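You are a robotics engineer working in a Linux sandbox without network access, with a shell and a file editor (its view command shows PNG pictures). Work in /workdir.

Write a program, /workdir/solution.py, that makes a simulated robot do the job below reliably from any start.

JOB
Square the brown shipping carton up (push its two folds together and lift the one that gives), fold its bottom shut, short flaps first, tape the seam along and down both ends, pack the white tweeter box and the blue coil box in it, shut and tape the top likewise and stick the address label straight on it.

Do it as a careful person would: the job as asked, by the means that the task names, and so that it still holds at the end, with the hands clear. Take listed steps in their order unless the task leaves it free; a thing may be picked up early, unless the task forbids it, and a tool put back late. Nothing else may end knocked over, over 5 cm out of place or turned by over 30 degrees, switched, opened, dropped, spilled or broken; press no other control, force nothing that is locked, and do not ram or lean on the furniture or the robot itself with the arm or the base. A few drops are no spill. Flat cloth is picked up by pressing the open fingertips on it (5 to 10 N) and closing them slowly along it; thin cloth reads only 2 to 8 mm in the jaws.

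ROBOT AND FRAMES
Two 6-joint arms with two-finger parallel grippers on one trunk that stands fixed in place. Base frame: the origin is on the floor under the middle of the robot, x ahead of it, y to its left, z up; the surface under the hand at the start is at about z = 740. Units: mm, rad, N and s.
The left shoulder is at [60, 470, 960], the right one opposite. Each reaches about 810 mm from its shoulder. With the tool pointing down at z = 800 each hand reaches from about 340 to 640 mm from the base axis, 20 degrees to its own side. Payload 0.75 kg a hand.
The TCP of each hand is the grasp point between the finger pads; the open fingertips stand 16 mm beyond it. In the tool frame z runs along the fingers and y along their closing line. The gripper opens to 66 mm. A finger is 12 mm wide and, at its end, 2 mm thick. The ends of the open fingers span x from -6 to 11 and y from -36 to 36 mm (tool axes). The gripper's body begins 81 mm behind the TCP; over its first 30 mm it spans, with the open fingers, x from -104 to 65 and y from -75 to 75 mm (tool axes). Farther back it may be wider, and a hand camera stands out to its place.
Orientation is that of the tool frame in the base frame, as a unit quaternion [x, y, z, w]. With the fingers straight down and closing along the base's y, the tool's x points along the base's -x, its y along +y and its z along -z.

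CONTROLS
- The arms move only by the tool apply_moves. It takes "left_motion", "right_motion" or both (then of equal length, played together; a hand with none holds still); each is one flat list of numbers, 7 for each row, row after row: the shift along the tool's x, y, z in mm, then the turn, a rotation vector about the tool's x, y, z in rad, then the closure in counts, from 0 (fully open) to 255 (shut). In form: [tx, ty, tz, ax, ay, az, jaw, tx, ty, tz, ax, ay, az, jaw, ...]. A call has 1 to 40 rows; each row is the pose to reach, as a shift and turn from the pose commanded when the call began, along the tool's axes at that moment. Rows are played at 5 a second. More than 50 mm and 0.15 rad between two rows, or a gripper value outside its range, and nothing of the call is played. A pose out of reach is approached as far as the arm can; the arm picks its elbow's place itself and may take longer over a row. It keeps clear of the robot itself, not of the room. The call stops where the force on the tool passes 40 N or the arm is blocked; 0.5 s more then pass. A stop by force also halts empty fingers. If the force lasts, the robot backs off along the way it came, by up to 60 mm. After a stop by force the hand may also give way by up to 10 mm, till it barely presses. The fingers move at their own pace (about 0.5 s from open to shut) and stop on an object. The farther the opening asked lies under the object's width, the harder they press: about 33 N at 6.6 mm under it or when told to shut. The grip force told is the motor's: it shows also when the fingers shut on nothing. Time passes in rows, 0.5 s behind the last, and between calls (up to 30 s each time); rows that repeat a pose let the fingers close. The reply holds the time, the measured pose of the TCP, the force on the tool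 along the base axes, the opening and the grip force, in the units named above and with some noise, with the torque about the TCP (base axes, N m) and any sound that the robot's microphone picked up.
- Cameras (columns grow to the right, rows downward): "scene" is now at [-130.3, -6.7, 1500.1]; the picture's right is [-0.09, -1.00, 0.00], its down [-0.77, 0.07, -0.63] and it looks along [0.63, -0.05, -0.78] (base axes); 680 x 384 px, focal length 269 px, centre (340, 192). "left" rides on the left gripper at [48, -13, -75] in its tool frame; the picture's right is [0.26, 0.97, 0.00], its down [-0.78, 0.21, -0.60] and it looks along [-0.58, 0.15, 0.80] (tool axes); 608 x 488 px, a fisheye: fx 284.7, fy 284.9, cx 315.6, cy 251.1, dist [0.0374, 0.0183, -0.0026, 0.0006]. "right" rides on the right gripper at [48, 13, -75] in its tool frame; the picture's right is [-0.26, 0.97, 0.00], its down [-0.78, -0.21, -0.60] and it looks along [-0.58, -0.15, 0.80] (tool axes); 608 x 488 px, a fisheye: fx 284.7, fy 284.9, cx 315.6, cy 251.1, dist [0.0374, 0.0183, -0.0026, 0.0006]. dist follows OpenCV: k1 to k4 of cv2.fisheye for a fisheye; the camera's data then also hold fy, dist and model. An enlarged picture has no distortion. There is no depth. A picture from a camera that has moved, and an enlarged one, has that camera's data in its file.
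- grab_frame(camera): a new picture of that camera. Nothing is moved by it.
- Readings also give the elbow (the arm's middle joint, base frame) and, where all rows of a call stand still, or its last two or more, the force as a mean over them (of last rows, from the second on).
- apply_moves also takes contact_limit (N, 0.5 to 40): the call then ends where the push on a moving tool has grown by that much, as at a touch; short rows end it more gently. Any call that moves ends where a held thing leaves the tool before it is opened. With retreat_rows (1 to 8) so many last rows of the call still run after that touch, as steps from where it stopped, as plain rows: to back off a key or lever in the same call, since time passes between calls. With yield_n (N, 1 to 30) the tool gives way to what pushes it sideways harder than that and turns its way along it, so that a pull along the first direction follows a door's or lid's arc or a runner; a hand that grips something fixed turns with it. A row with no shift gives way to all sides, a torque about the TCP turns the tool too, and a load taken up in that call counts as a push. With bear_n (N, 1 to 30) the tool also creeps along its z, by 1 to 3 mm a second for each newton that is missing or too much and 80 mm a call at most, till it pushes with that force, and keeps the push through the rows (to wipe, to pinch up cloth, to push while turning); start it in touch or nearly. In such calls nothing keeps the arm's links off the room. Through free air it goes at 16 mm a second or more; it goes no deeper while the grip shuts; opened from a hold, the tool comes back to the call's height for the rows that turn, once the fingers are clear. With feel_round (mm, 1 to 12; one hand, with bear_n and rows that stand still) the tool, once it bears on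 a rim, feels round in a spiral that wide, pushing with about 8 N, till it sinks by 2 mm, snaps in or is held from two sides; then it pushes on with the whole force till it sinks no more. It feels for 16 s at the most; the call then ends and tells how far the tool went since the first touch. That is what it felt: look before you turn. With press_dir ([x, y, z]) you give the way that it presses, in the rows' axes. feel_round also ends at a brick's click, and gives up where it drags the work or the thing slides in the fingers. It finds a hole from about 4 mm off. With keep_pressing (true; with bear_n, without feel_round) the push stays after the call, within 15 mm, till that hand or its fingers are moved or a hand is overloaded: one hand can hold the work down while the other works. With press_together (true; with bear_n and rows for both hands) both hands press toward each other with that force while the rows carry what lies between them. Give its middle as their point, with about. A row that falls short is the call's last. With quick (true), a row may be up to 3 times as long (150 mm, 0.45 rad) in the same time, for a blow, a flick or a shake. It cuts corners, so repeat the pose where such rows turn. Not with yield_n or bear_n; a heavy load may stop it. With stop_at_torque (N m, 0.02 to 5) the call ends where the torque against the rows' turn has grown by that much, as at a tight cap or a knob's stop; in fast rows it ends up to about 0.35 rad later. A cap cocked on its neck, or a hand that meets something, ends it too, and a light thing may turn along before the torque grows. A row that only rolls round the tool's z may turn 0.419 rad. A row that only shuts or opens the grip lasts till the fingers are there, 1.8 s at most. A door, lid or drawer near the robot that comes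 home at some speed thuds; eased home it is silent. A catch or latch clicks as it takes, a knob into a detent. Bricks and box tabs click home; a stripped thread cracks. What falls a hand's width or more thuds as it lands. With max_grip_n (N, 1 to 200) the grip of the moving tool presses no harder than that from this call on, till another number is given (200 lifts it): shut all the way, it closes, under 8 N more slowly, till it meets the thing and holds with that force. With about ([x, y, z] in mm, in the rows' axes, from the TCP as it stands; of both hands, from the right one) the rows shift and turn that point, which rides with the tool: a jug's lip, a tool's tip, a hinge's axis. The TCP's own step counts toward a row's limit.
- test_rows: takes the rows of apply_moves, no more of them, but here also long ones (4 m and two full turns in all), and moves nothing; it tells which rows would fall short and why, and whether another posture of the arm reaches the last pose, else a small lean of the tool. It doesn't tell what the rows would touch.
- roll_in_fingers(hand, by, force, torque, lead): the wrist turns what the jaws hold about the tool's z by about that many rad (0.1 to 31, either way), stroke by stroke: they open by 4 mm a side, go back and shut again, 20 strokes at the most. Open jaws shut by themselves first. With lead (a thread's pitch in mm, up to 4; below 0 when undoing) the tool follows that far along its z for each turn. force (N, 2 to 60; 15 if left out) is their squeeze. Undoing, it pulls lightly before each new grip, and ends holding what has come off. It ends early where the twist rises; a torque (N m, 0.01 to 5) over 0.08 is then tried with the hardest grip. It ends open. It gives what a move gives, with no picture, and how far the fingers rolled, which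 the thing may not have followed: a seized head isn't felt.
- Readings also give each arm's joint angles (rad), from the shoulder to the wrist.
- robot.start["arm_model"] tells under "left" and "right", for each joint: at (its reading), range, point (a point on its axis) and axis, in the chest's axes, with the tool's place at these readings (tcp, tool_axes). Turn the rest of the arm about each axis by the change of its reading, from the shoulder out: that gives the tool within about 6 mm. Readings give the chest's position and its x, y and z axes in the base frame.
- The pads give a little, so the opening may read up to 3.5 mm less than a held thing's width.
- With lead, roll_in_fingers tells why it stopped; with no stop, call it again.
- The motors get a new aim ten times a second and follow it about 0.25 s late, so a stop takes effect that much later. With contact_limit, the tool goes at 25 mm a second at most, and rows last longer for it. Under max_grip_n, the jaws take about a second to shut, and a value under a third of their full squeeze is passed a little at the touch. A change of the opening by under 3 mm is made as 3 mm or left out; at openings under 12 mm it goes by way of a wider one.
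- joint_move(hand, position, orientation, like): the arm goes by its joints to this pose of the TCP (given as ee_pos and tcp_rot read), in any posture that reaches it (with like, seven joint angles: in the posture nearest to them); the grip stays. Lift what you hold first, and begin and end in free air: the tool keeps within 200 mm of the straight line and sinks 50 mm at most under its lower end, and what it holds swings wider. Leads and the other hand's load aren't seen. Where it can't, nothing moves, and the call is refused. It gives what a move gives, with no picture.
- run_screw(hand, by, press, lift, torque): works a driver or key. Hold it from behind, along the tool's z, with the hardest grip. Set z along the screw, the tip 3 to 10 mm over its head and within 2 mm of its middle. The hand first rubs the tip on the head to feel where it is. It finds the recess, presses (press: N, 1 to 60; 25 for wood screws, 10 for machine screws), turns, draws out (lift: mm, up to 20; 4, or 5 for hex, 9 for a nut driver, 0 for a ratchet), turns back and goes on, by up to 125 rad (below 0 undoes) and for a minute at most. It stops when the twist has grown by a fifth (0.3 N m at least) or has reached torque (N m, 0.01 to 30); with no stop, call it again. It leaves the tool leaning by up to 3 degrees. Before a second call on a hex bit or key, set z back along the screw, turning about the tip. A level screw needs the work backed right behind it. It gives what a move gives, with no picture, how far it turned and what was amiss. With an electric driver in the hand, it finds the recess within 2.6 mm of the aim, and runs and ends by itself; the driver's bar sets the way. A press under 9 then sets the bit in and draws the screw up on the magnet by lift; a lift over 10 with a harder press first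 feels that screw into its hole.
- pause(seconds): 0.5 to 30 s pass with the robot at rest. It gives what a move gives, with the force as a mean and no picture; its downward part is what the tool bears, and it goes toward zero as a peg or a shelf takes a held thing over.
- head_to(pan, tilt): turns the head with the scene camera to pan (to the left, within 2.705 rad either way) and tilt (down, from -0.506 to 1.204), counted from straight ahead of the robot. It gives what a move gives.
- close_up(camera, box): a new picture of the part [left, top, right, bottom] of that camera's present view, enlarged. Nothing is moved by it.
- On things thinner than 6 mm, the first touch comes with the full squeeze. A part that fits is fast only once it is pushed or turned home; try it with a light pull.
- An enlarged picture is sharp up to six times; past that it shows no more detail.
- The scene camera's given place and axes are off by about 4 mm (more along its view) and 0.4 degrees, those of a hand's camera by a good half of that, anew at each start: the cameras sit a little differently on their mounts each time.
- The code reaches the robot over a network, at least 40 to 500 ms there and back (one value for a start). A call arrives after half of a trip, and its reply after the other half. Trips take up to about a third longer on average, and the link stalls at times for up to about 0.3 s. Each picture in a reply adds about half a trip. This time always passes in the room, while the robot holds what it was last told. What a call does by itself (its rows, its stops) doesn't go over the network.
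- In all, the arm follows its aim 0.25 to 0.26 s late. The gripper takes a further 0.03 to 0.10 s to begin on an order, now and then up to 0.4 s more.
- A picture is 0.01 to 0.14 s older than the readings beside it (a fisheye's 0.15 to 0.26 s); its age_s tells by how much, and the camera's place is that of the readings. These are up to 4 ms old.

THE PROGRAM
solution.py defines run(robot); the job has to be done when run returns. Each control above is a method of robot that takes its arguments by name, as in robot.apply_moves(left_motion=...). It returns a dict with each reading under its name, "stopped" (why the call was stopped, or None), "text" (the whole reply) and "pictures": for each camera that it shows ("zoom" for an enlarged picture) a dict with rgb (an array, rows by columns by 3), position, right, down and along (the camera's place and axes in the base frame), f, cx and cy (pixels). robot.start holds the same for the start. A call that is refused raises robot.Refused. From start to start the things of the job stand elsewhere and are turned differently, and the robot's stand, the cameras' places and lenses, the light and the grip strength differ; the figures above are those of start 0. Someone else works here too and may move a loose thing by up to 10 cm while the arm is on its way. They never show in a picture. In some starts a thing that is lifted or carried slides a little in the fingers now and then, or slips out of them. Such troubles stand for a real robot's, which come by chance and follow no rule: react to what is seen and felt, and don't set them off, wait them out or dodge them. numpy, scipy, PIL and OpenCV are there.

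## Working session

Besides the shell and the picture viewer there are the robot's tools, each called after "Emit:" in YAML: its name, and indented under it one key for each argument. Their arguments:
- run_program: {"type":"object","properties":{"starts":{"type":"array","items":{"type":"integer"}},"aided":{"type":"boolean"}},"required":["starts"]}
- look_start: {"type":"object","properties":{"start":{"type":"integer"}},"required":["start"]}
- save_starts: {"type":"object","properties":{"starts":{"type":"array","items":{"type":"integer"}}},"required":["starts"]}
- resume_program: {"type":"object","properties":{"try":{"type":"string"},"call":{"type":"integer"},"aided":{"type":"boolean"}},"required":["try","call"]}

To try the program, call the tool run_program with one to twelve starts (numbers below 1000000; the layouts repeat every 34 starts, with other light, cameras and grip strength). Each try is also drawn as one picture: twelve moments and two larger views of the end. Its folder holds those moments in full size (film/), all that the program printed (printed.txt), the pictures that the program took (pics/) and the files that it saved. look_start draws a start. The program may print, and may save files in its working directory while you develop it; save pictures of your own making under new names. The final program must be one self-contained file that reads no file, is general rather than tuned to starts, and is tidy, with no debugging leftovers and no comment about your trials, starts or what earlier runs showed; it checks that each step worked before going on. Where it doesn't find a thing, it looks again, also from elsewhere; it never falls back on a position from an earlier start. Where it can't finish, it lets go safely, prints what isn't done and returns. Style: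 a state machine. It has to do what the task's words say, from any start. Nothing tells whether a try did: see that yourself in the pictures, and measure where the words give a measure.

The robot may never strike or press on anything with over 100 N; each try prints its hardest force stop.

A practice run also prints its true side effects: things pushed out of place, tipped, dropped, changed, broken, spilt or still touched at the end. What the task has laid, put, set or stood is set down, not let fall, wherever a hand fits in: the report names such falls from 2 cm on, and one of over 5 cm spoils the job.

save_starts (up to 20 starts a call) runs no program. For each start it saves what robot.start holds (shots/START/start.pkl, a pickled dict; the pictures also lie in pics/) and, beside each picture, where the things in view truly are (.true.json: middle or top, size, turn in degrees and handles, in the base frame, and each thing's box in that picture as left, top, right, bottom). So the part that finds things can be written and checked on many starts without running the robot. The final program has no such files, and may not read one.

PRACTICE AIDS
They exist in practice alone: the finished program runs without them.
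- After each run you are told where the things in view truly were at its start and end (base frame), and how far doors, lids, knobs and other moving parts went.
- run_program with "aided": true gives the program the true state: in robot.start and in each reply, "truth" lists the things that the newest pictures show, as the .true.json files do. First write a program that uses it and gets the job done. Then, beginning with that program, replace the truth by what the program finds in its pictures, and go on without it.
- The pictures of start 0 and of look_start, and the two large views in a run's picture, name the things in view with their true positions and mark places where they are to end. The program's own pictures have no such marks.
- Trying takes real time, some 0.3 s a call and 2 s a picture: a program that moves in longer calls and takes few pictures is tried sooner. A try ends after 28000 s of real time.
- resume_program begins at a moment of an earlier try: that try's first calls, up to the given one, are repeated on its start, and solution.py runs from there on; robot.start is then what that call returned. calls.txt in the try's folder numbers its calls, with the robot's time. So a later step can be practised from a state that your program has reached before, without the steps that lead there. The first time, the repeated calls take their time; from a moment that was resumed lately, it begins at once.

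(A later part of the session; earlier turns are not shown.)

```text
truly, parts that move: brown shipping carton back bottom flap turns from 90 (shut) to 0 (open) degrees: 0 at the start, -30.4 to 90.3 on the way, 90 at the end; brown shipping carton back wall turns from 90 (shut) to 0 (open) degrees: 178 at the start, 45 to 178 on the way, 92 at the end; brown shipping carton front bottom flap turns from 90 (shut) to 0 (open) degrees: 0 at the start, 0 to 90.3 on the way, 90 at the end; brown shipping carton left bottom flap turns from 90 (shut) to 0 (open) degrees: 0 at the start, 0 to 161.4 on the way, 89.7 at the end; brown shipping carton left wall turns from 90 (shut) to 0 (open) degrees: 2 at the start, 2 to 135 on the way, 88 at the end; brown shipping carton back top flap turns from 90 (shut) to 0 (open) degrees: 0 at the start, -31.3 to 90.3 on the way, 90.3 at the end; brown shipping carton front top flap turns from 90 (shut) to 0 (open) degrees: 0 at the start, -3.3 to 90.3 on the way, 90.1 at the end; brown shipping carton left top flap turns from 90 (shut) to 0 (open) degrees: 0 at the start, 0 to 158.4 on the way, 90 at the end
survey 0 | make_room 61 | lay_out 88 | push_open 136 | raise_fold 170 | raise_fold: the carton has not risen
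find_carton 174 | take_fold 181 | raise_fold 196 | overbend 198 | stand_up 211 | fold_short 240 | fold_long 254 | hold_flaps 276 | take_gun 300 | tape 313 | check_tape 335 | hold_flaps 338 | take_gun 415 | tape 428 | check_tape 450 | lay_over 453 | stand_up2 477 | pack2 506 | pack2 526 | fold_short2 544 | fold_long2 579 | hold_flaps2 601 | take_gun2 626 | tape2 639 | check_tape2 661 | hold_flaps2 664 | take_gun2 746 | tape2 759 | check_tape2 781 | take_label2 784 | lay_label2 799 | press_label2 824 | tidy_up2 854 | The job is done.
calls 877

start 66: the program ran to its end; ended at 713 s after 314 calls; force stops 0; side effects: none; picture: runs/112_start66/film.png
truly, at the start (base frame, mm): brown shipping carton middle [411.0, -246.0, 742.0], turned -82.0 degrees; white tweeter box middle [403.0, 23.0, 769.0], turned 178.0 degrees; brown shipping carton inside top [367.0, -252.0, 818.0], turned -82.0 degrees; blue coil box middle [313.0, 23.0, 765.0], turned -178.0 degrees; address label middle [515.0, -22.0, 815.0], turned -104.0 degrees; brown shipping carton back wall middle [432.0, -394.0, 751.0], turned to 178.0 degrees (shut 90.0, open 0.0); brown shipping carton back bottom flap middle [344.0, -407.0, 751.0], turned to 0.0 degrees (shut 90.0, open 0.0); orange parts tray middle [358.0, 23.0, 746.0], turned 180.0 degrees; brown shipping carton back top flap middle [520.0, -382.0, 751.0], turned to 0.0 degrees (shut 90.0, open 0.0); brown shipping carton front bottom flap middle [323.0, -258.0, 742.0], turned to 0.0 degrees (shut 90.0, open 0.0); brown shipping carton left wall middle [406.0, -211.0, 748.0], turned to 2.0 degrees (shut 90.0, open 0.0); brown shipping carton left bottom flap middle [322.0, -223.0, 748.0], turned to 0.0 degrees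 (shut 90.0, open 0.0); brown shipping carton front top flap middle [499.0, -234.0, 742.0], turned to 0.0 degrees (shut 90.0, open 0.0); label feeder middle [541.0, -29.0, 777.0], turned -104.0 degrees; brown shipping carton left top flap middle [490.0, -199.0, 748.0], turned to 0.0 degrees (shut 90.0, open 0.0); red tape gun middle [409.0, -647.0, 769.0], turned -2.0 degrees
truly, at the end (base frame, mm): brown shipping carton middle [286.0, -151.0, 866.0], turned -107.0 degrees; white tweeter box middle [403.0, 71.0, 769.0], turned 177.0 degrees; brown shipping carton inside top [360.0, -174.0, 911.0], turned -107.0 degrees; blue coil box middle [313.0, 73.0, 765.0], turned -179.0 degrees; address label middle [515.0, -22.0, 815.0], turned -104.0 degrees; brown shipping carton left bottom flap middle [379.0, -106.0, 914.0], turned to 89.3 degrees (shut 90.0, open 0.0); brown shipping carton back bottom flap middle [402.0, -194.0, 940.0], turned to 53.2 degrees (shut 90.0, open 0.0); brown shipping carton front bottom flap middle [316.0, -160.0, 940.0], turned to 53.3 degrees (shut 90.0, open 0.0); brown shipping carton left wall middle [392.0, -70.0, 866.0], turned to 87.4 degrees (shut 90.0, open 0.0); brown shipping carton right bottom flap middle [338.0, -248.0, 914.0], turned to 89.3 degrees (shut 90.0, open 0.0); brown shipping carton back wall middle [431.0, -203.0, 866.0], turned to 92.6 degrees (shut 90.0, open 0.0); brown shipping carton right wall middle [325.0, -284.0, 866.0], turned to 87.4 degrees (shut 90.0, open 0.0); brown shipping carton left top flap middle [392.0, -70.0, 782.0], turned to -0.0 degrees (shut 90.0, open 0.0); brown shipping carton back top flap middle [430.0, -203.0, 778.0], turned to 0.8 degrees (shut 90.0, open 0.0); brown shipping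 carton front top flap middle [287.0, -152.0, 778.0], turned to 1.1 degrees (shut 90.0, open 0.0); brown shipping carton right top flap middle [325.0, -284.0, 782.0], turned to 0.0 degrees (shut 90.0, open 0.0)
truly, parts that move: brown shipping carton back wall turns from 90 (shut) to 0 (open) degrees: 178 at the start, 45 to 178 on the way, 92.6 at the end; brown shipping carton back bottom flap turns from 90 (shut) to 0 (open) degrees: 0 at the start, -29 to 90.3 on the way, 53.2 at the end; brown shipping carton back top flap turns from 90 (shut) to 0 (open) degrees: 0 at the start, -0.2 to 3 on the way, 0.8 at the end; brown shipping carton front bottom flap turns from 90 (shut) to 0 (open) degrees: 0 at the start, 0 to 90.3 on the way, 53.3 at the end; brown shipping carton left wall turns from 90 (shut) to 0 (open) degrees: 2 at the start, 2 to 135 on the way, 87.4 at the end; brown shipping carton left bottom flap turns from 90 (shut) to 0 (open) degrees: 0 at the start, 0 to 154.2 on the way, 89.3 at the end; brown shipping carton front top flap turns from 90 (shut) to 0 (open) degrees: 0 at the start, -1.3 to 2.6 on the way, 1.1 at the end; brown shipping carton left top flap turns from 90 (shut) to 0 (open) degrees: 0 at the start, 0 to 0 on the way, -0 at the end
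survey 0 | make_room 61 | lay_out 88 | push_open 104 | raise_fold 132 | overbend 134 | stand_up 145 | fold_short 171 | fold_long 187 | fold_long: the left hand cannot follow its path
find_carton 205 | fold_long 213 | fold_long: the left hand cannot follow its path
find_carton 233 | fold_long 241 | fold_long: the left hand cannot follow its path
find_carton 262 | fold_long 270 | fold_long: the left hand cannot follow its path
find_carton 288 | fold_long 296 | fold_long: the left hand cannot follow its path
calls 314

start 67: the program ran to its end; ended at 2254 s after 884 calls; force stops 0; side effects: none; picture: runs/112_start67/film.png
truly, at the start (base frame, mm): white tweeter box middle [402.0, 69.0, 769.0], turned 178.0 degrees; brown shipping carton inside top [418.0, -305.0, 818.0], turned -92.0 degrees; blue coil box middle [312.0, 69.0, 765.0], turned -178.0 degrees; address label middle [507.0, -16.0, 815.0], turned -91.0 degrees; brown shipping carton left bottom flap middle [379.0, -269.0, 748.0], turned to 0.0 degrees (shut 90.0, open 0.0); brown shipping carton front bottom flap middle [374.0, -304.0, 742.0], turned to 0.0 degrees (shut 90.0, open 0.0); brown shipping carton left wall middle [464.0, -272.0, 748.0], turned to 2.0 degrees (shut 90.0, open 0.0); brown shipping carton back bottom flap middle [369.0, -454.0, 751.0], turned to 0.0 degrees (shut 90.0, open 0.0); brown shipping carton back wall middle [458.0, -457.0, 751.0], turned to 178.0 degrees (shut 90.0, open 0.0); brown shipping carton left top flap middle [549.0, -274.0, 748.0], turned to 0.0 degrees (shut 90.0, open 0.0); brown shipping carton front top flap middle [552.0, -310.0, 742.0], turned to 0.0 degrees (shut 90.0, open 0.0); brown shipping carton back top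 flap middle [547.0, -459.0, 751.0], turned to 0.0 degrees (shut 90.0, open 0.0); recone leaflet middle [779.0, 445.0, 913.0], turned -90.0 degrees; carton leaflet middle [764.0, -317.0, 873.0], turned -80.0 degrees
truly, at the end (base frame, mm): brown shipping carton middle [422.0, -161.0, 792.0], turned -91.0 degrees; address label middle [320.0, -165.0, 845.0], turned 179.0 degrees; red tape gun middle [433.0, -706.0, 769.0], turned 5.0 degrees; orange parts tray middle [353.0, 62.0, 746.0], turned 180.0 degrees; brown shipping carton left wall middle [346.0, -47.0, 792.0], turned to 90.7 degrees (shut 90.0, open 0.0); brown shipping carton left top flap middle [346.0, -85.0, 839.0], turned to 90.0 degrees (shut 90.0, open 0.0); lid middle [-130.0, -730.0, 973.0], turned 90.0 degrees; brown shipping carton back top flap middle [307.0, -157.0, 843.0], turned to 90.3 degrees (shut 90.0, open 0.0)
truly, parts that move: brown shipping carton left bottom flap turns from 90 (shut) to 0 (open) degrees: 0 at the start, 0 to 157.8 on the way, 89.7 at the end; brown shipping carton front bottom flap turns from 90 (shut) to 0 (open) degrees: 0 at the start, 0 to 90.3 on the way, 90 at the end; brown shipping carton left wall turns from 90 (shut) to 0 (open) degrees: 2 at the start, 2 to 135 on the way, 90.7 at the end; brown shipping carton back bottom flap turns from 90 (shut) to 0 (open) degrees: 0 at the start, -29.7 to 90.3 on the way, 90 at the end; brown shipping carton back wall turns from 90 (shut) to 0 (open) degrees: 178 at the start, 45 to 178 on the way, 89.3 at the end; brown shipping carton left top flap turns from 90 (shut) to 0 (open) degrees: 0 at the start, 0 to 156.4 on the way, 90 at the end; brown shipping carton front top flap turns from 90 (shut) to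 0 (open) degrees: 0 at the start, -1.5 to 90.3 on the way, 90 at the end; brown shipping carton back top flap turns from 90 (shut) to 0 (open) degrees: 0 at the start, -31 to 90.3 on the way, 90.3 at the end
survey 0 | make_room 61 | lay_out 64 | push_open 103 | raise_fold 137 | overbend 139 | stand_up 151 | fold_short 177 | fold_long 192 | hold_flaps 210 | take_gun 256 | tape 269 | check_tape 291 | hold_flaps 294 | take_gun 373 | tape 385 | check_tape 407 | lay_over 410 | stand_up2 452 | pack2 478 | pack2 522 | fold_short2 540 | fold_long2 577 | hold_flaps2 594 | take_gun2 614 | tape2 627 | check_tape2 649 | hold_flaps2 652 | take_gun2 732 | tape2 745 | check_tape2 767 | take_label2 770 | lay_label2 805 | press_label2 828 | tidy_up2 860 | The job is done.
calls 884

start 34: the program ran to its end; ended at 1843 s after 865 calls; force stops 0; side effects: none; picture: runs/112_start34/film.png
truly, at the start (base frame, mm): brown shipping carton middle [392.0, -290.0, 742.0], turned -74.0 degrees; white tweeter box middle [376.0, -77.0, 769.0], turned 86.0 degrees; brown shipping carton inside top [350.0, -303.0, 818.0], turned -74.0 degrees; blue coil box middle [380.0, 13.0, 765.0], turned 90.0 degrees; address label middle [518.0, 11.0, 815.0], turned -98.0 degrees; orange parts tray middle [378.0, -32.0, 746.0], turned 88.0 degrees; brown shipping carton back wall middle [434.0, -434.0, 751.0], turned to 178.0 degrees (shut 90.0, open 0.0); brown shipping carton back bottom flap middle [348.0, -459.0, 751.0], turned to 0.0 degrees (shut 90.0, open 0.0); brown shipping carton back top flap middle [519.0, -410.0, 751.0], turned to 0.0 degrees (shut 90.0, open 0.0); brown shipping carton front bottom flap middle [307.0, -315.0, 742.0], turned to 0.0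 degrees (shut 90.0, open 0.0); label feeder middle [544.0, 8.0, 777.0], turned -98.0 degrees; brown shipping carton left wall middle [383.0, -257.0, 748.0], turned to 2.0 degrees (shut 90.0, open 0.0); red tape gun middle [435.0, -660.0, 769.0], turned 0.0 degrees; brown shipping carton left bottom flap middle [301.0, -280.0, 748.0], turned to 0.0 degrees (shut 90.0, open 0.0); brown shipping carton front top flap middle [478.0, -266.0, 742.0], turned to 0.0 degrees (shut 90.0, open 0.0); brown shipping carton left top flap middle [464.0, -233.0, 748.0], turned to 0.0 degrees (shut 90.0, open 0.0)
truly, at the end (base frame, mm): brown shipping carton middle [431.0, -240.0, 792.0], turned -94.0 degrees; address label middle [329.0, -233.0, 845.0], turned 176.0 degrees; red tape gun middle [435.0, -658.0, 769.0], turned 0.0 degrees; orange parts tray middle [382.0, -29.0, 746.0], turned 87.0 degrees; lid middle [-130.0, -730.0, 973.0], turned 90.0 degrees; brown shipping carton left wall middle [361.0, -124.0, 792.0], turned to 89.3 degrees (shut 90.0, open 0.0)
truly, parts that move: brown shipping carton back wall turns from 90 (shut) to 0 (open) degrees: 178 at the start, 45 to 178 on the way, 90.7 at the end; brown shipping carton back bottom flap turns from 90 (shut) to 0 (open) degrees: 0 at the start, -29.6 to 90.3 on the way, 90 at the end; brown shipping carton back top flap turns from 90 (shut) to 0 (open) degrees: 0 at the start, -30 to 90.3 on the way, 90.3 at the end; brown shipping carton front bottom flap turns from 90 (shut) to 0 (open) degrees: 0 at the start, 0 to 90.3 on the way, 90 at the end; brown shipping carton left wall turns from 90 (shut) to 0 (open) degrees: 2 at the start, 2 to 135 on the way, 89.3 at the end; brown shipping carton left bottom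 flap turns from 90 (shut) to 0 (open) degrees: 0 at the start, 0 to 159.8 on the way, 89.7 at the end; brown shipping carton front top flap turns from 90 (shut) to 0 (open) degrees: 0 at the start, -2 to 90.4 on the way, 90.2 at the end; brown shipping carton left top flap turns from 90 (shut) to 0 (open) degrees: 0 at the start, 0 to 157.5 on the way, 90 at the end
survey 0 | make_room 61 | lay_out 87 | push_open 102 | raise_fold 133 | overbend 135 | stand_up 148 | fold_short 176 | fold_long 213 | hold_flaps 230 | take_gun 252 | tape 265 | check_tape 287 | hold_flaps 290 | take_gun 372 | tape 385 | check_tape 407 | lay_over 410 | stand_up2 433 | pack2 462 | pack2 505 | fold_short2 523 | fold_long2 581 | hold_flaps2 600 | take_gun2 626 | tape2 639 | check_tape2 661 | hold_flaps2 664 | take_gun2 741 | tape2 754 | check_tape2 776 | take_label2 779 | lay_label2 792 | press_label2 815 | tidy_up2 844 | The job is done.
calls 865

start 37: the program ran to its end; ended at 897 s after 424 calls; force stops 0; side effects: ship tray was pushed out of place; picture: runs/112_start37/film.png
truly, at the start (base frame, mm): brown shipping carton middle [409.0, -287.0, 742.0], turned -69.0 degrees; white tweeter box middle [334.0, 41.0, 769.0], turned -103.0 degrees; brown shipping carton inside top [367.0, -303.0, 818.0], turned -69.0 degrees; blue coil box middle [317.0, -48.0, 765.0], turned -99.0 degrees; address label middle [473.0, 86.0, 815.0], turned -89.0 degrees; orange parts tray middle [326.0, -3.0, 746.0], turned -101.0 degrees; label feeder middle [499.0, 86.0, 777.0], turned -89.0 degrees; brown shipping carton left wall middle [396.0, -254.0, 748.0], turned to 2.0 degrees (shut 90.0, open 0.0); brown shipping carton back wall middle [464.0, -427.0, 751.0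], turned to 178.0 degrees (shut 90.0, open 0.0); brown shipping carton left bottom flap middle [317.0, -285.0, 748.0], turned to 0.0 degrees (shut 90.0, open 0.0); brown shipping carton back bottom flap middle [381.0, -459.0, 751.0], turned to 0.0 degrees (shut 90.0, open 0.0); brown shipping carton left top flap middle [475.0, -223.0, 748.0], turned to 0.0 degrees (shut 90.0, open 0.0); brown shipping carton back top flap middle [546.0, -394.0, 751.0], turned to 0.0 degrees (shut 90.0, open 0.0); brown shipping carton front bottom flap middle [326.0, -319.0, 742.0], turned to 0.0 degrees (shut 90.0, open 0.0); brown shipping carton front top flap middle [492.0, -255.0, 742.0], turned to 0.0 degrees (shut 90.0, open 0.0); red tape gun middle [399.0, -646.0, 769.0], turned 6.0 degrees
truly, at the end (base frame, mm): brown shipping carton middle [440.0, -157.0, 866.0], turned 87.0 degrees; white tweeter box middle [331.0, 138.0, 769.0], turned -103.0 degrees; brown shipping carton inside top [364.0, -154.0, 911.0], turned 87.0 degrees; blue coil box middle [314.0, 50.0, 765.0], turned -99.0 degrees; address label middle [473.0, 86.0, 815.0], turned -89.0 degrees; red tape gun middle [303.0, -592.0, 769.0], turned -45.0 degrees; orange parts tray middle [323.0, 94.0, 746.0], turned -101.0 degrees; brown shipping carton right wall middle [368.0, -45.0, 866.0], turned to 92.2 degrees (shut 90.0, open 0.0); brown shipping carton right bottom flap middle [368.0, -83.0, 913.0], turned to 90.0 degrees (shut 90.0, open 0.0); label feeder middle [499.0, 86.0, 777.0], turned -89.0 degrees; brown shipping carton back bottom flap middle [325.0, -158.0, 917.0], turned to 90.3 degrees (shut 90.0, open 0.0); brown shipping carton back wall middle [287.0, -156.0, 866.0], turned to 87.8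 degrees (shut 90.0, open 0.0); brown shipping carton front bottom flap middle [402.0, -156.0, 917.0], turned to 90.2 degrees (shut 90.0, open 0.0); lid middle [-130.0, -730.0, 973.0], turned 90.0 degrees
truly, parts that move: brown shipping carton left wall turns from 90 (shut) to 0 (open) degrees: 2 at the start, 2 to 135 on the way, 92.2 at the end; brown shipping carton back wall turns from 90 (shut) to 0 (open) degrees: 178 at the start, 45 to 178 on the way, 87.8 at the end; brown shipping carton left bottom flap turns from 90 (shut) to 0 (open) degrees: 0 at the start, 0 to 160 on the way, 90.1 at the end; brown shipping carton back bottom flap turns from 90 (shut) to 0 (open) degrees: 0 at the start, -35.9 to 90.3 on the way, 90.3 at the end; brown shipping carton left top flap turns from 90 (shut) to 0 (open) degrees: 0 at the start, 0 to 0 on the way, -0 at the end; brown shipping carton back top flap turns from 90 (shut) to 0 (open) degrees: 0 at the start, -0.6 to 4.3 on the way, 1.1 at the end; brown shipping carton front bottom flap turns from 90 (shut) to 0 (open) degrees: 0 at the start, 0 to 90.3 on the way, 90.2 at the end; brown shipping carton front top flap turns from 90 (shut) to 0 (open) degrees: 0 at the start, -2.1 to 6.5 on the way, 1.3 at the end
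survey 0 | make_room 61 | lay_out 88 | push_open 103 | raise_fold 133 | overbend 135 | stand_up 148 | fold_short 176 | fold_long 213 | hold_flaps 229 | take_gun 251 | tape 264 | check_tape 286 | hold_flaps 289 | take_gun 369 | tape 382 | tape: the right hand has lost what it held
find_gun 402 | fetch_gun 409 | fetch_gun: there is no room to take the tape gun
find_gun 409 | fetch_gun 414 | fetch_gun: there is no room to take the tape gun
find_gun 414 | fetch_gun 419 | fetch_gun: there is no room to take the tape gun
find_gun 419 | fetch_gun 424 | fetch_gun: there is no room to take the tape gun
calls 424

start 43: the program ran to its end; ended at 1916 s after 917 calls; force stops 1, the hardest at 40 N; side effects: none; picture: runs/112_start43/film.png
truly, at the start (base frame, mm): brown shipping carton middle [461.0, -216.0, 742.0], turned -87.0 degrees; white tweeter box middle [335.0, 0.0, 769.0], turned 68.0 degrees; brown shipping carton inside top [416.0, -219.0, 818.0], turned -87.0 degrees; blue coil box middle [365.0, 84.0, 765.0], turned 72.0 degrees; address label middle [515.0, 49.0, 815.0], turned -105.0 degrees; orange parts tray middle [350.0, 42.0, 746.0], turned 70.0 degrees; brown shipping carton back wall middle [469.0, -366.0, 751.0], turned to 178.0 degrees (shut 90.0, open 0.0); brown shipping carton back bottom flap middle [380.0, -371.0, 751.0], turned to 0.0 degrees (shut 90.0, open 0.0); brown shipping carton front bottom flap middle [372.0, -221.0, 742.0], turned to 0.0 degrees (shut 90.0, open 0.0); brown shipping carton left wall middle [459.0, -181.0, 748.0], turned to 2.0 degrees (shut 90.0, open 0.0); brown shipping carton back top flap middle [558.0, -361.0, 751.0], turned to 0.0 degrees (shut 90.0, open 0.0); brown shipping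 carton left bottom flap middle [374.0, -186.0, 748.0], turned to 0.0 degrees (shut 90.0, open 0.0); label feeder middle [540.0, 43.0, 777.0], turned -105.0 degrees; brown shipping carton front top flap middle [549.0, -211.0, 742.0], turned to 0.0 degrees (shut 90.0, open 0.0); brown shipping carton left top flap middle [543.0, -177.0, 748.0], turned to 0.0 degrees (shut 90.0, open 0.0); carton leaflet middle [739.0, -275.0, 873.0], turned -92.0 degrees
truly, at the end (base frame, mm): brown shipping carton middle [423.0, -183.0, 792.0], turned -93.0 degrees; address label middle [322.0, -179.0, 845.0], turned 176.0 degrees; red tape gun middle [417.0, -620.0, 769.0], turned 10.0 degrees; orange parts tray middle [353.0, 45.0, 746.0], turned 70.0 degrees; brown shipping carton left wall middle [352.0, -68.0, 792.0], turned to 88.7 degrees (shut 90.0, open 0.0); brown shipping carton left top flap middle [351.0, -107.0, 839.0], turned to 90.0 degrees (shut 90.0, open 0.0); lid middle [-130.0, -730.0, 973.0], turned 90.0 degrees; label feeder middle [540.0, 43.0, 777.0], turned -105.0 degrees
truly, parts that move: brown shipping carton back wall turns from 90 (shut) to 0 (open) degrees: 178 at the start, 45 to 178 on the way, 91.3 at the end; brown shipping carton back bottom flap turns from 90 (shut) to 0 (open) degrees: 0 at the start, -30.9 to 90.3 on the way, 90 at the end; brown shipping carton front bottom flap turns from 90 (shut) to 0 (open) degrees: 0 at the start, 0 to 90.3 on the way, 90 at the end; brown shipping carton left wall turns from 90 (shut) to 0 (open) degrees: 2 at the start, 2 to 135 on the way, 88.7 at the end; brown shipping carton back top flap turns from 90 (shut) to 0 (open) degrees: 0 at the start, -31.8 to 90.3 on the way, 90.3 at the end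; brown shipping carton left bottom flap turns from 90 (shut) to 0 (open) degrees: 0 at the start, -0.3 to 159.8 on the way, 89.7 at the end; brown shipping carton front top flap turns from 90 (shut) to 0 (open) degrees: 0 at the start, -1.5 to 90.3 on the way, 90 at the end; brown shipping carton left top flap turns from 90 (shut) to 0 (open) degrees: 0 at the start, 0 to 156.4 on the way, 90 at the end
survey 0 | make_room 61 | lay_out 87 | push_open 118 | raise_fold 151 | raise_fold: stopped in row 18 (right hand): the force on the tool passed its limit at 40 N (the readings are from after the stop); the commanded pose is now the measured one
find_carton 154 | take_fold 161 | raise_fold 175 | overbend 177 | stand_up 190 | fold_short 218 | fold_long 234 | hold_flaps 252 | take_gun 277 | tape 290 | check_tape 312 | hold_flaps 315 | take_gun 396 | tape 409 | check_tape 431 | lay_over 434 | stand_up2 456 | pack2 486 | pack2 527 | fold_short2 545 | fold_long2 603 | hold_flaps2 624 | take_gun2 649 | tape2 662 | check_tape2 684 | hold_flaps2 687 | take_gun2 789 | tape2 802 | check_tape2 824 | take_label2 827 | lay_label2 840 | press_label2 863 | tidy_up2 895 | The job is done.
calls 917

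start 40: the program ran to its end; ended at 1878 s after 889 calls; force stops 0; side effects: none; picture: runs/112_start40/film.png
truly, at the start (base frame, mm): brown shipping carton middle [436.0, -279.0, 742.0], turned -93.0 degrees; white tweeter box middle [407.0, 59.0, 769.0], turned -96.0 degrees; brown shipping carton inside top [391.0, -277.0, 818.0], turned -93.0 degrees; blue coil box middle [401.0, -31.0, 765.0], turned -92.0 degrees; address label middle [547.0, 42.0, 815.0], turned -82.0 degrees; orange parts tray middle [404.0, 14.0, 746.0], turned -94.0 degrees; brown shipping carton back bottom flap middle [338.0, -423.0, 751.0], turned to 0.0 degrees (shut 90.0, open 0.0); label feeder middle [573.0, 45.0, 777.0], turned -82.0 degrees; brown shipping carton front bottom flap middle [347.0, -274.0, 742.0], turned to 0.0 degrees (shut 90.0, open 0.0); brown shipping carton left bottom flap middle [353.0, -239.0, 748.0], turned to 0.0 degrees (shut 90.0, open 0.0); brown shipping carton back wall middle [427.0, -429.0, 751.0], turned to 178.0 degrees (shut 90.0, open 0.0); brown shipping carton left wall middle [438.0, -244.0, 748.0], turned to 2.0 degrees (shut 90.0, open 0.0); brown shipping carton back top flap middle [516.0, -434.0, 751.0], turned to 0.0 degrees (shut 90.0, open 0.0); brown shipping carton front top flap middle [525.0, -285.0, 742.0], turned to 0.0 degrees (shut 90.0, open 0.0); brown shipping carton left top flap middle [523.0, -249.0, 748.0], turned to 0.0 degrees (shut 90.0, open 0.0)
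truly, at the end (base frame, mm): brown shipping carton middle [432.0, -193.0, 792.0], turned -94.0 degrees; address label middle [332.0, -189.0, 845.0], turned 176.0 degrees; red tape gun middle [460.0, -701.0, 769.0], turned 22.0 degrees; lid middle [-80.0, -730.0, 973.0], turned 90.0 degrees; orange parts tray middle [409.0, 17.0, 746.0], turned -93.0 degrees; brown shipping carton left wall middle [363.0, -77.0, 792.0], turned to 89.3 degrees (shut 90.0, open 0.0); brown shipping carton left top flap middle [361.0, -115.0, 839.0], turned to 90.0 degrees (shut 90.0, open 0.0); spray can middle [-80.0, -730.0, 889.0], turned 90.0 degrees
truly, parts that move: brown shipping carton back bottom flap turns from 90 (shut) to 0 (open) degrees: 0 at the start, -30.7 to 90.3 on the way, 90 at the end; brown shipping carton front bottom flap turns from 90 (shut) to 0 (open) degrees: 0 at the start, 0 to 90.3 on the way, 90 at the end; brown shipping carton left bottom flap turns from 90 (shut) to 0 (open) degrees: 0 at the start, 0 to 160.5 on the way, 89.7 at the end; brown shipping carton back wall turns from 90 (shut) to 0 (open) degrees: 178 at the start, 45 to 178 on the way, 90.7 at the end; brown shipping carton left wall turns from 90 (shut) to 0 (open) degrees: 2 at the start, 2 to 135 on the way, 89.3 at the end; brown shipping carton back top flap turns from 90 (shut) to 0 (open) degrees: 0 at the start, -31.1 to 90.3 on the way, 90.3 at the end; brown shipping carton front top flap turns from 90 (shut) to 0 (open) degrees: 0 at the start, -2.6 to 90.3 on the way, 90.1 at the end; brown shipping carton left top flap turns from 90 (shut) to 0 (open) degrees: 0 at the start, 0 to 154.6 on the way, 90 at the end
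survey 0 | make_room 61 | lay_out 88 | push_open 131 | push_open: the folds were missed
find_carton 169 | take_fold 176 | raise_fold 188 | overbend 190 | stand_up 203 | fold_short 231 | fold_long 246 | hold_flaps 262 | take_gun 281 | tape 294 | check_tape 316 | hold_flaps 319 | take_gun 398 | tape 411 | check_tape 433 | lay_over 436 | stand_up2 459 | pack2 488 | pack2 532 | fold_short2 548 | fold_long2 607 | hold_flaps2 627 | take_gun2 650 | tape2 663 | check_tape2 685 | hold_flaps2 688 | take_gun2 764 | tape2 777 | check_tape2 799 | take_label2 802 | lay_label2 816 | press_label2 838 | tidy_up2 868 | The job is done.
calls 889
```

```bash
cd /workdir; awk '/STATE lay_over/{p=1} p' runs/112_start57/log.txt | cut -c1-170 | head -24; echo; awk '/STATE fold_long/{p=1} p' runs/112_start66/log.txt | cut -c1-190 | head -22; echo;  awk '/STATE tape 382/{p=1} p' runs/112_start37/log.txt | cut -c1-170 | head -28
```

```text
STATE lay_over 388 t=0
  see 389 carton 361,-162,-94,90,90,90,90 0.88/130 bb=90 bw=88 fb=90 lb=90 lw=92 rb=90 rw=92 C 440,-160,866 y86 t90 I 363,-155,911
  see 390 carton 361,-162,-94,90,90,90,90 0.88/130 bb=90 bw=88 fb=90 lb=90 lw=92 rb=90 rw=92 C 440,-160,866 y86 t90 I 363,-155,911
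  m 391 l 308,-20,936 lag -2,1,-6 g0 F-2,1,2
  m 392 r 288,-293,941 lag -1,2,-1 g0 F12,2,0
  see 395 carton 362,-163,-95,90,90,93,94 0.66/229 bb=90 bw=88 fb=90 lb=90 lw=92 rb=90 rw=92 C 440,-160,866 y86 t90 I 363,-155,911
  m 396 l 312,-28,869 lag 2,3,-3 g0 F1,2,5 r 294,-285,873 lag 3,1,1 g0 F2,-2,8
  m 397 l 310,-31,871 lag -0,-0,-1 g0 F-4,11,6 r 292,-285,871 lag 1,0,-0 g0 F8,0,-3
  m 398 l 309,-45,871 lag -0,1,-1 g0 F-3,14,4
  adv 405 21.0 r 297,-270,872 lag 4,-6,0 F-11,-19,4 l 317,-42,872 lag 8,3,-0 F-1,13,7
  m 407 l 405,-25,937 lag -2,-2,0 g0 F-4,2,-9 r 409,-291,934 lag 2,1,-3 g0 F-2,0,-9
  m 408 l 241,231,1021 lag 1,1,-3 g0 F9,-9,3
  m 409 r 297,-741,1043 lag -3,-1,-1 g0 F4,-4,-4
  see 410 carton 506,-52,-119,90 0.09/17 bb=90 bt=2 bw=88 fb=90 lb=90 lw=92 rb=90 rw=92 C 391,-637,907 y83 t108 I 305,-626,926
STATE find_carton2 410 t=0
  see 412 carton 610,82,-148,0,0,0,0 0.18/24 bb=90 bt=2 bw=88 fb=90 lb=90 lw=92 rb=90 rw=92 I 305,-626,926
  see 413 carton 595,32,-130,90 0.05/9 bb=90 bt=2 bw=88 fb=90 lb=90 lw=92 rb=90 rw=92 I 305,-626,926
  see 414 carton 552,41,-97,90,90,90,90 0.00/0 bb=90 bt=2 bw=88 fb=90 lb=90 lw=92 rb=90 rw=92 I 305,-626,926
STATE find_carton2 414 t=0
  see 416 carton 610,36,-179,0,0,3,3 0.12/16 bb=90 bt=2 bw=88 fb=90 lb=90 lw=92 rb=90 rw=92 I 305,-626,926
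  see 417 carton 609,27,-173,89 0.06/8 bb=90 bt=2 bw=88 fb=90 lb=90 lw=92 rb=90 rw=92 I 305,-626,926
  see 418 carton 606,40,-178,90,90,90,90 0.10/15 bb=90 bt=2 bw=88 fb=90 lb=90 lw=92 rb=90 rw=92 I 305,-626,926
STATE find_carton2 418 t=0
  see 420 carton 605,48,-172,0,0,0,0 0.09/13 bb=90 bt=2 bw=88 fb=90 lb=90 lw=92 rb=90 rw=92 I 305,-626,926

STATE fold_long 187 t=459
  see 188 carton 368,-171,-104,90,90,2,-9 0.82/103 bb=-9 bw=93 lb=94 lw=87 rb=95 rw=87 C 286,-158,866 y-102 t90 I 361,-174,911
  m 189 l 279,-100,1020 lag 2,-1,-13 g0 F13,-22,4
  m 190 r 499,-134,1029 lag 2,6,-4 g0 F-15,-8,-6
  see 193 carton 370,-172,-103,90,90,-2,-7 0.69/188 bb=-9 bw=93 lb=94 lw=87 rb=95 rw=87 C 286,-158,866 y-102 t90 I 361,-174,911
  m 194 l 277,-102,970 lag -2,-3,-6 g0 F2,-5,8 r 500,-135,974 lag 1,5,-2 g0 F3,1,6
  m 195 l 277,-100,966 lag -1,-1,-10 g0 F12,-20,0 r 500,-139,972 lag 1,1,-4 g0 F17,9,2
  m 196 l 278,-99,971 lag -0,0,-5 g0 F0,-1,-7 r 499,-139,972 lag 0,1,-4 g0 F10,7,-4
  m 197 l 278,-100,976 lag -0,-1,-0 g0 F1,-0,-8 r 499,-140,976 lag -0,-0,0 g0 F17,9,2
  m 198 l 358,-124,930 lag -0,-5,12 g0 F13,-19,8 r 411,-119,920 lag 2,-2,2 g0 F2,-1,10
  adv 201 9.0 l 357,-124,921 lag -1,-4,11 F-1,0,10
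  adv 203 6.0 r 411,-117,919 lag 2,-0,7 F2,-2,17
  ! 203 the left hand cannot follow its path
  m 203 l 359,-123,921 lag 1,-4,12 g0 F0,1,10 r 411,-117,919 lag 2,-0,7 g0 F2,-2,17
  m 204 l 361,-124,929 lag 2,-1,8 g12 F3,-4,-3 r 413,-117,925 lag 2,0,5 g12 F-2,-1,-5
  m 205 l 365,-98,970 lag 0,-0,-1 g12 F17,-22,1 r 408,-137,975 lag 2,-0,1 g12 F0,1,-9
STATE find_carton 205 t=492
  m 206 l 240,227,1017 lag -0,-3,-7 g12 F8,-10,4
  m 208 r 303,-741,1037 lag 3,-1,-7 g12 F4,-3,-4
  see 210 carton 349,-150,-88,0,0,0,0 0.26/44 bb=52 bw=93 fb=51 lb=89 lw=87 rb=89 rw=87 C 297,-160,866 y-105 t90 I 371,-180,911
  see 211 carton 391,-196,-107,94 0.24/37 fb=51 lb=89 lw=87 C 297,-160,866 y-105 t90 I 371,-180,911
  see 212 carton 376,-177,-108,90,90,1,-5 0.44/59 fb=51 lb=89 lw=87 C 297,-160,866 y-105 t90 I 371,-180,911

STATE tape 382 t=830
  gun 384 0.73/59 in -23,-42,249 at 501,-599,889 lean 13 side 13 err -3,1,-1
  m 386 r 355,-210,1192 lag 4,-8,-2 g22 F-15,-10,-20
  gun 388 0.81/54 in -40,-47,239 at 381,-149,970 lean 24 side 3 err -6,1,3
  m 389 r 350,-194,1175 lag 3,-7,-1 g22 F3,-1,3
  gun 391 0.81/48 in -38,-45,240 at 361,-138,950 lean 23 side -1 err -4,1,2
  m 393 r 325,-522,995 lag -4,-1,-5 g22 F-8,10,-2
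  gun 395 0.59/47 in -29,-46,244 at 346,-302,919 lean 79 side -0 err -3,1,2
  m 396 r 332,-517,981 lag -2,-0,-4 g22 F1,-3,1
  gun 398 0.59/49 in -33,-40,245 at 359,-295,912 lean 81 side 0 err -3,2,2
  m 399 r 330,-505,1137 lag -4,-7,-3 g23 F2,-1,-12
  ! 400 stopped in row 14 (right hand): the held thing left the tool; the commanded pose is now the measured one
  m 400 r 456,-605,1067 lag 0,0,0 g0 F-5,3,-4
  m 401 l 365,-81,921 lag 0,0,0 g66 F-5,8,-2
  m 402 l 365,-58,965 lag -1,-3,-6 g66 F11,-14,-3
STATE find_gun 402 t=877
  m 403 l 241,230,1025 lag 1,-0,1 g66 F8,-9,2
  m 404 r 302,-738,1042 lag 2,2,-2 g0 F11,-11,4
  see 406 tape g 221,-539,-45,-3,1 0.79/44 
  see 407 tape g 225,-544,135,184,0 0.86/25 
  see 408 tape g 345,-623,129,-90,-22 0.14/9 
  see 409 tape g 265,-512,-43,-90,50 0.32/21 
STATE fetch_gun 409 t=0
STATE find_gun 409 t=0
  see 411 tape g 221,-539,-45,-3,1 0.79/44 
  see 412 tape g 225,-544,135,185,0 0.86/25 
  see 413 tape g 348,-621,130,-90,-22 0.14/9 
  see 414 tape g 265,-512,-43,-90,50 0.32/21 
```

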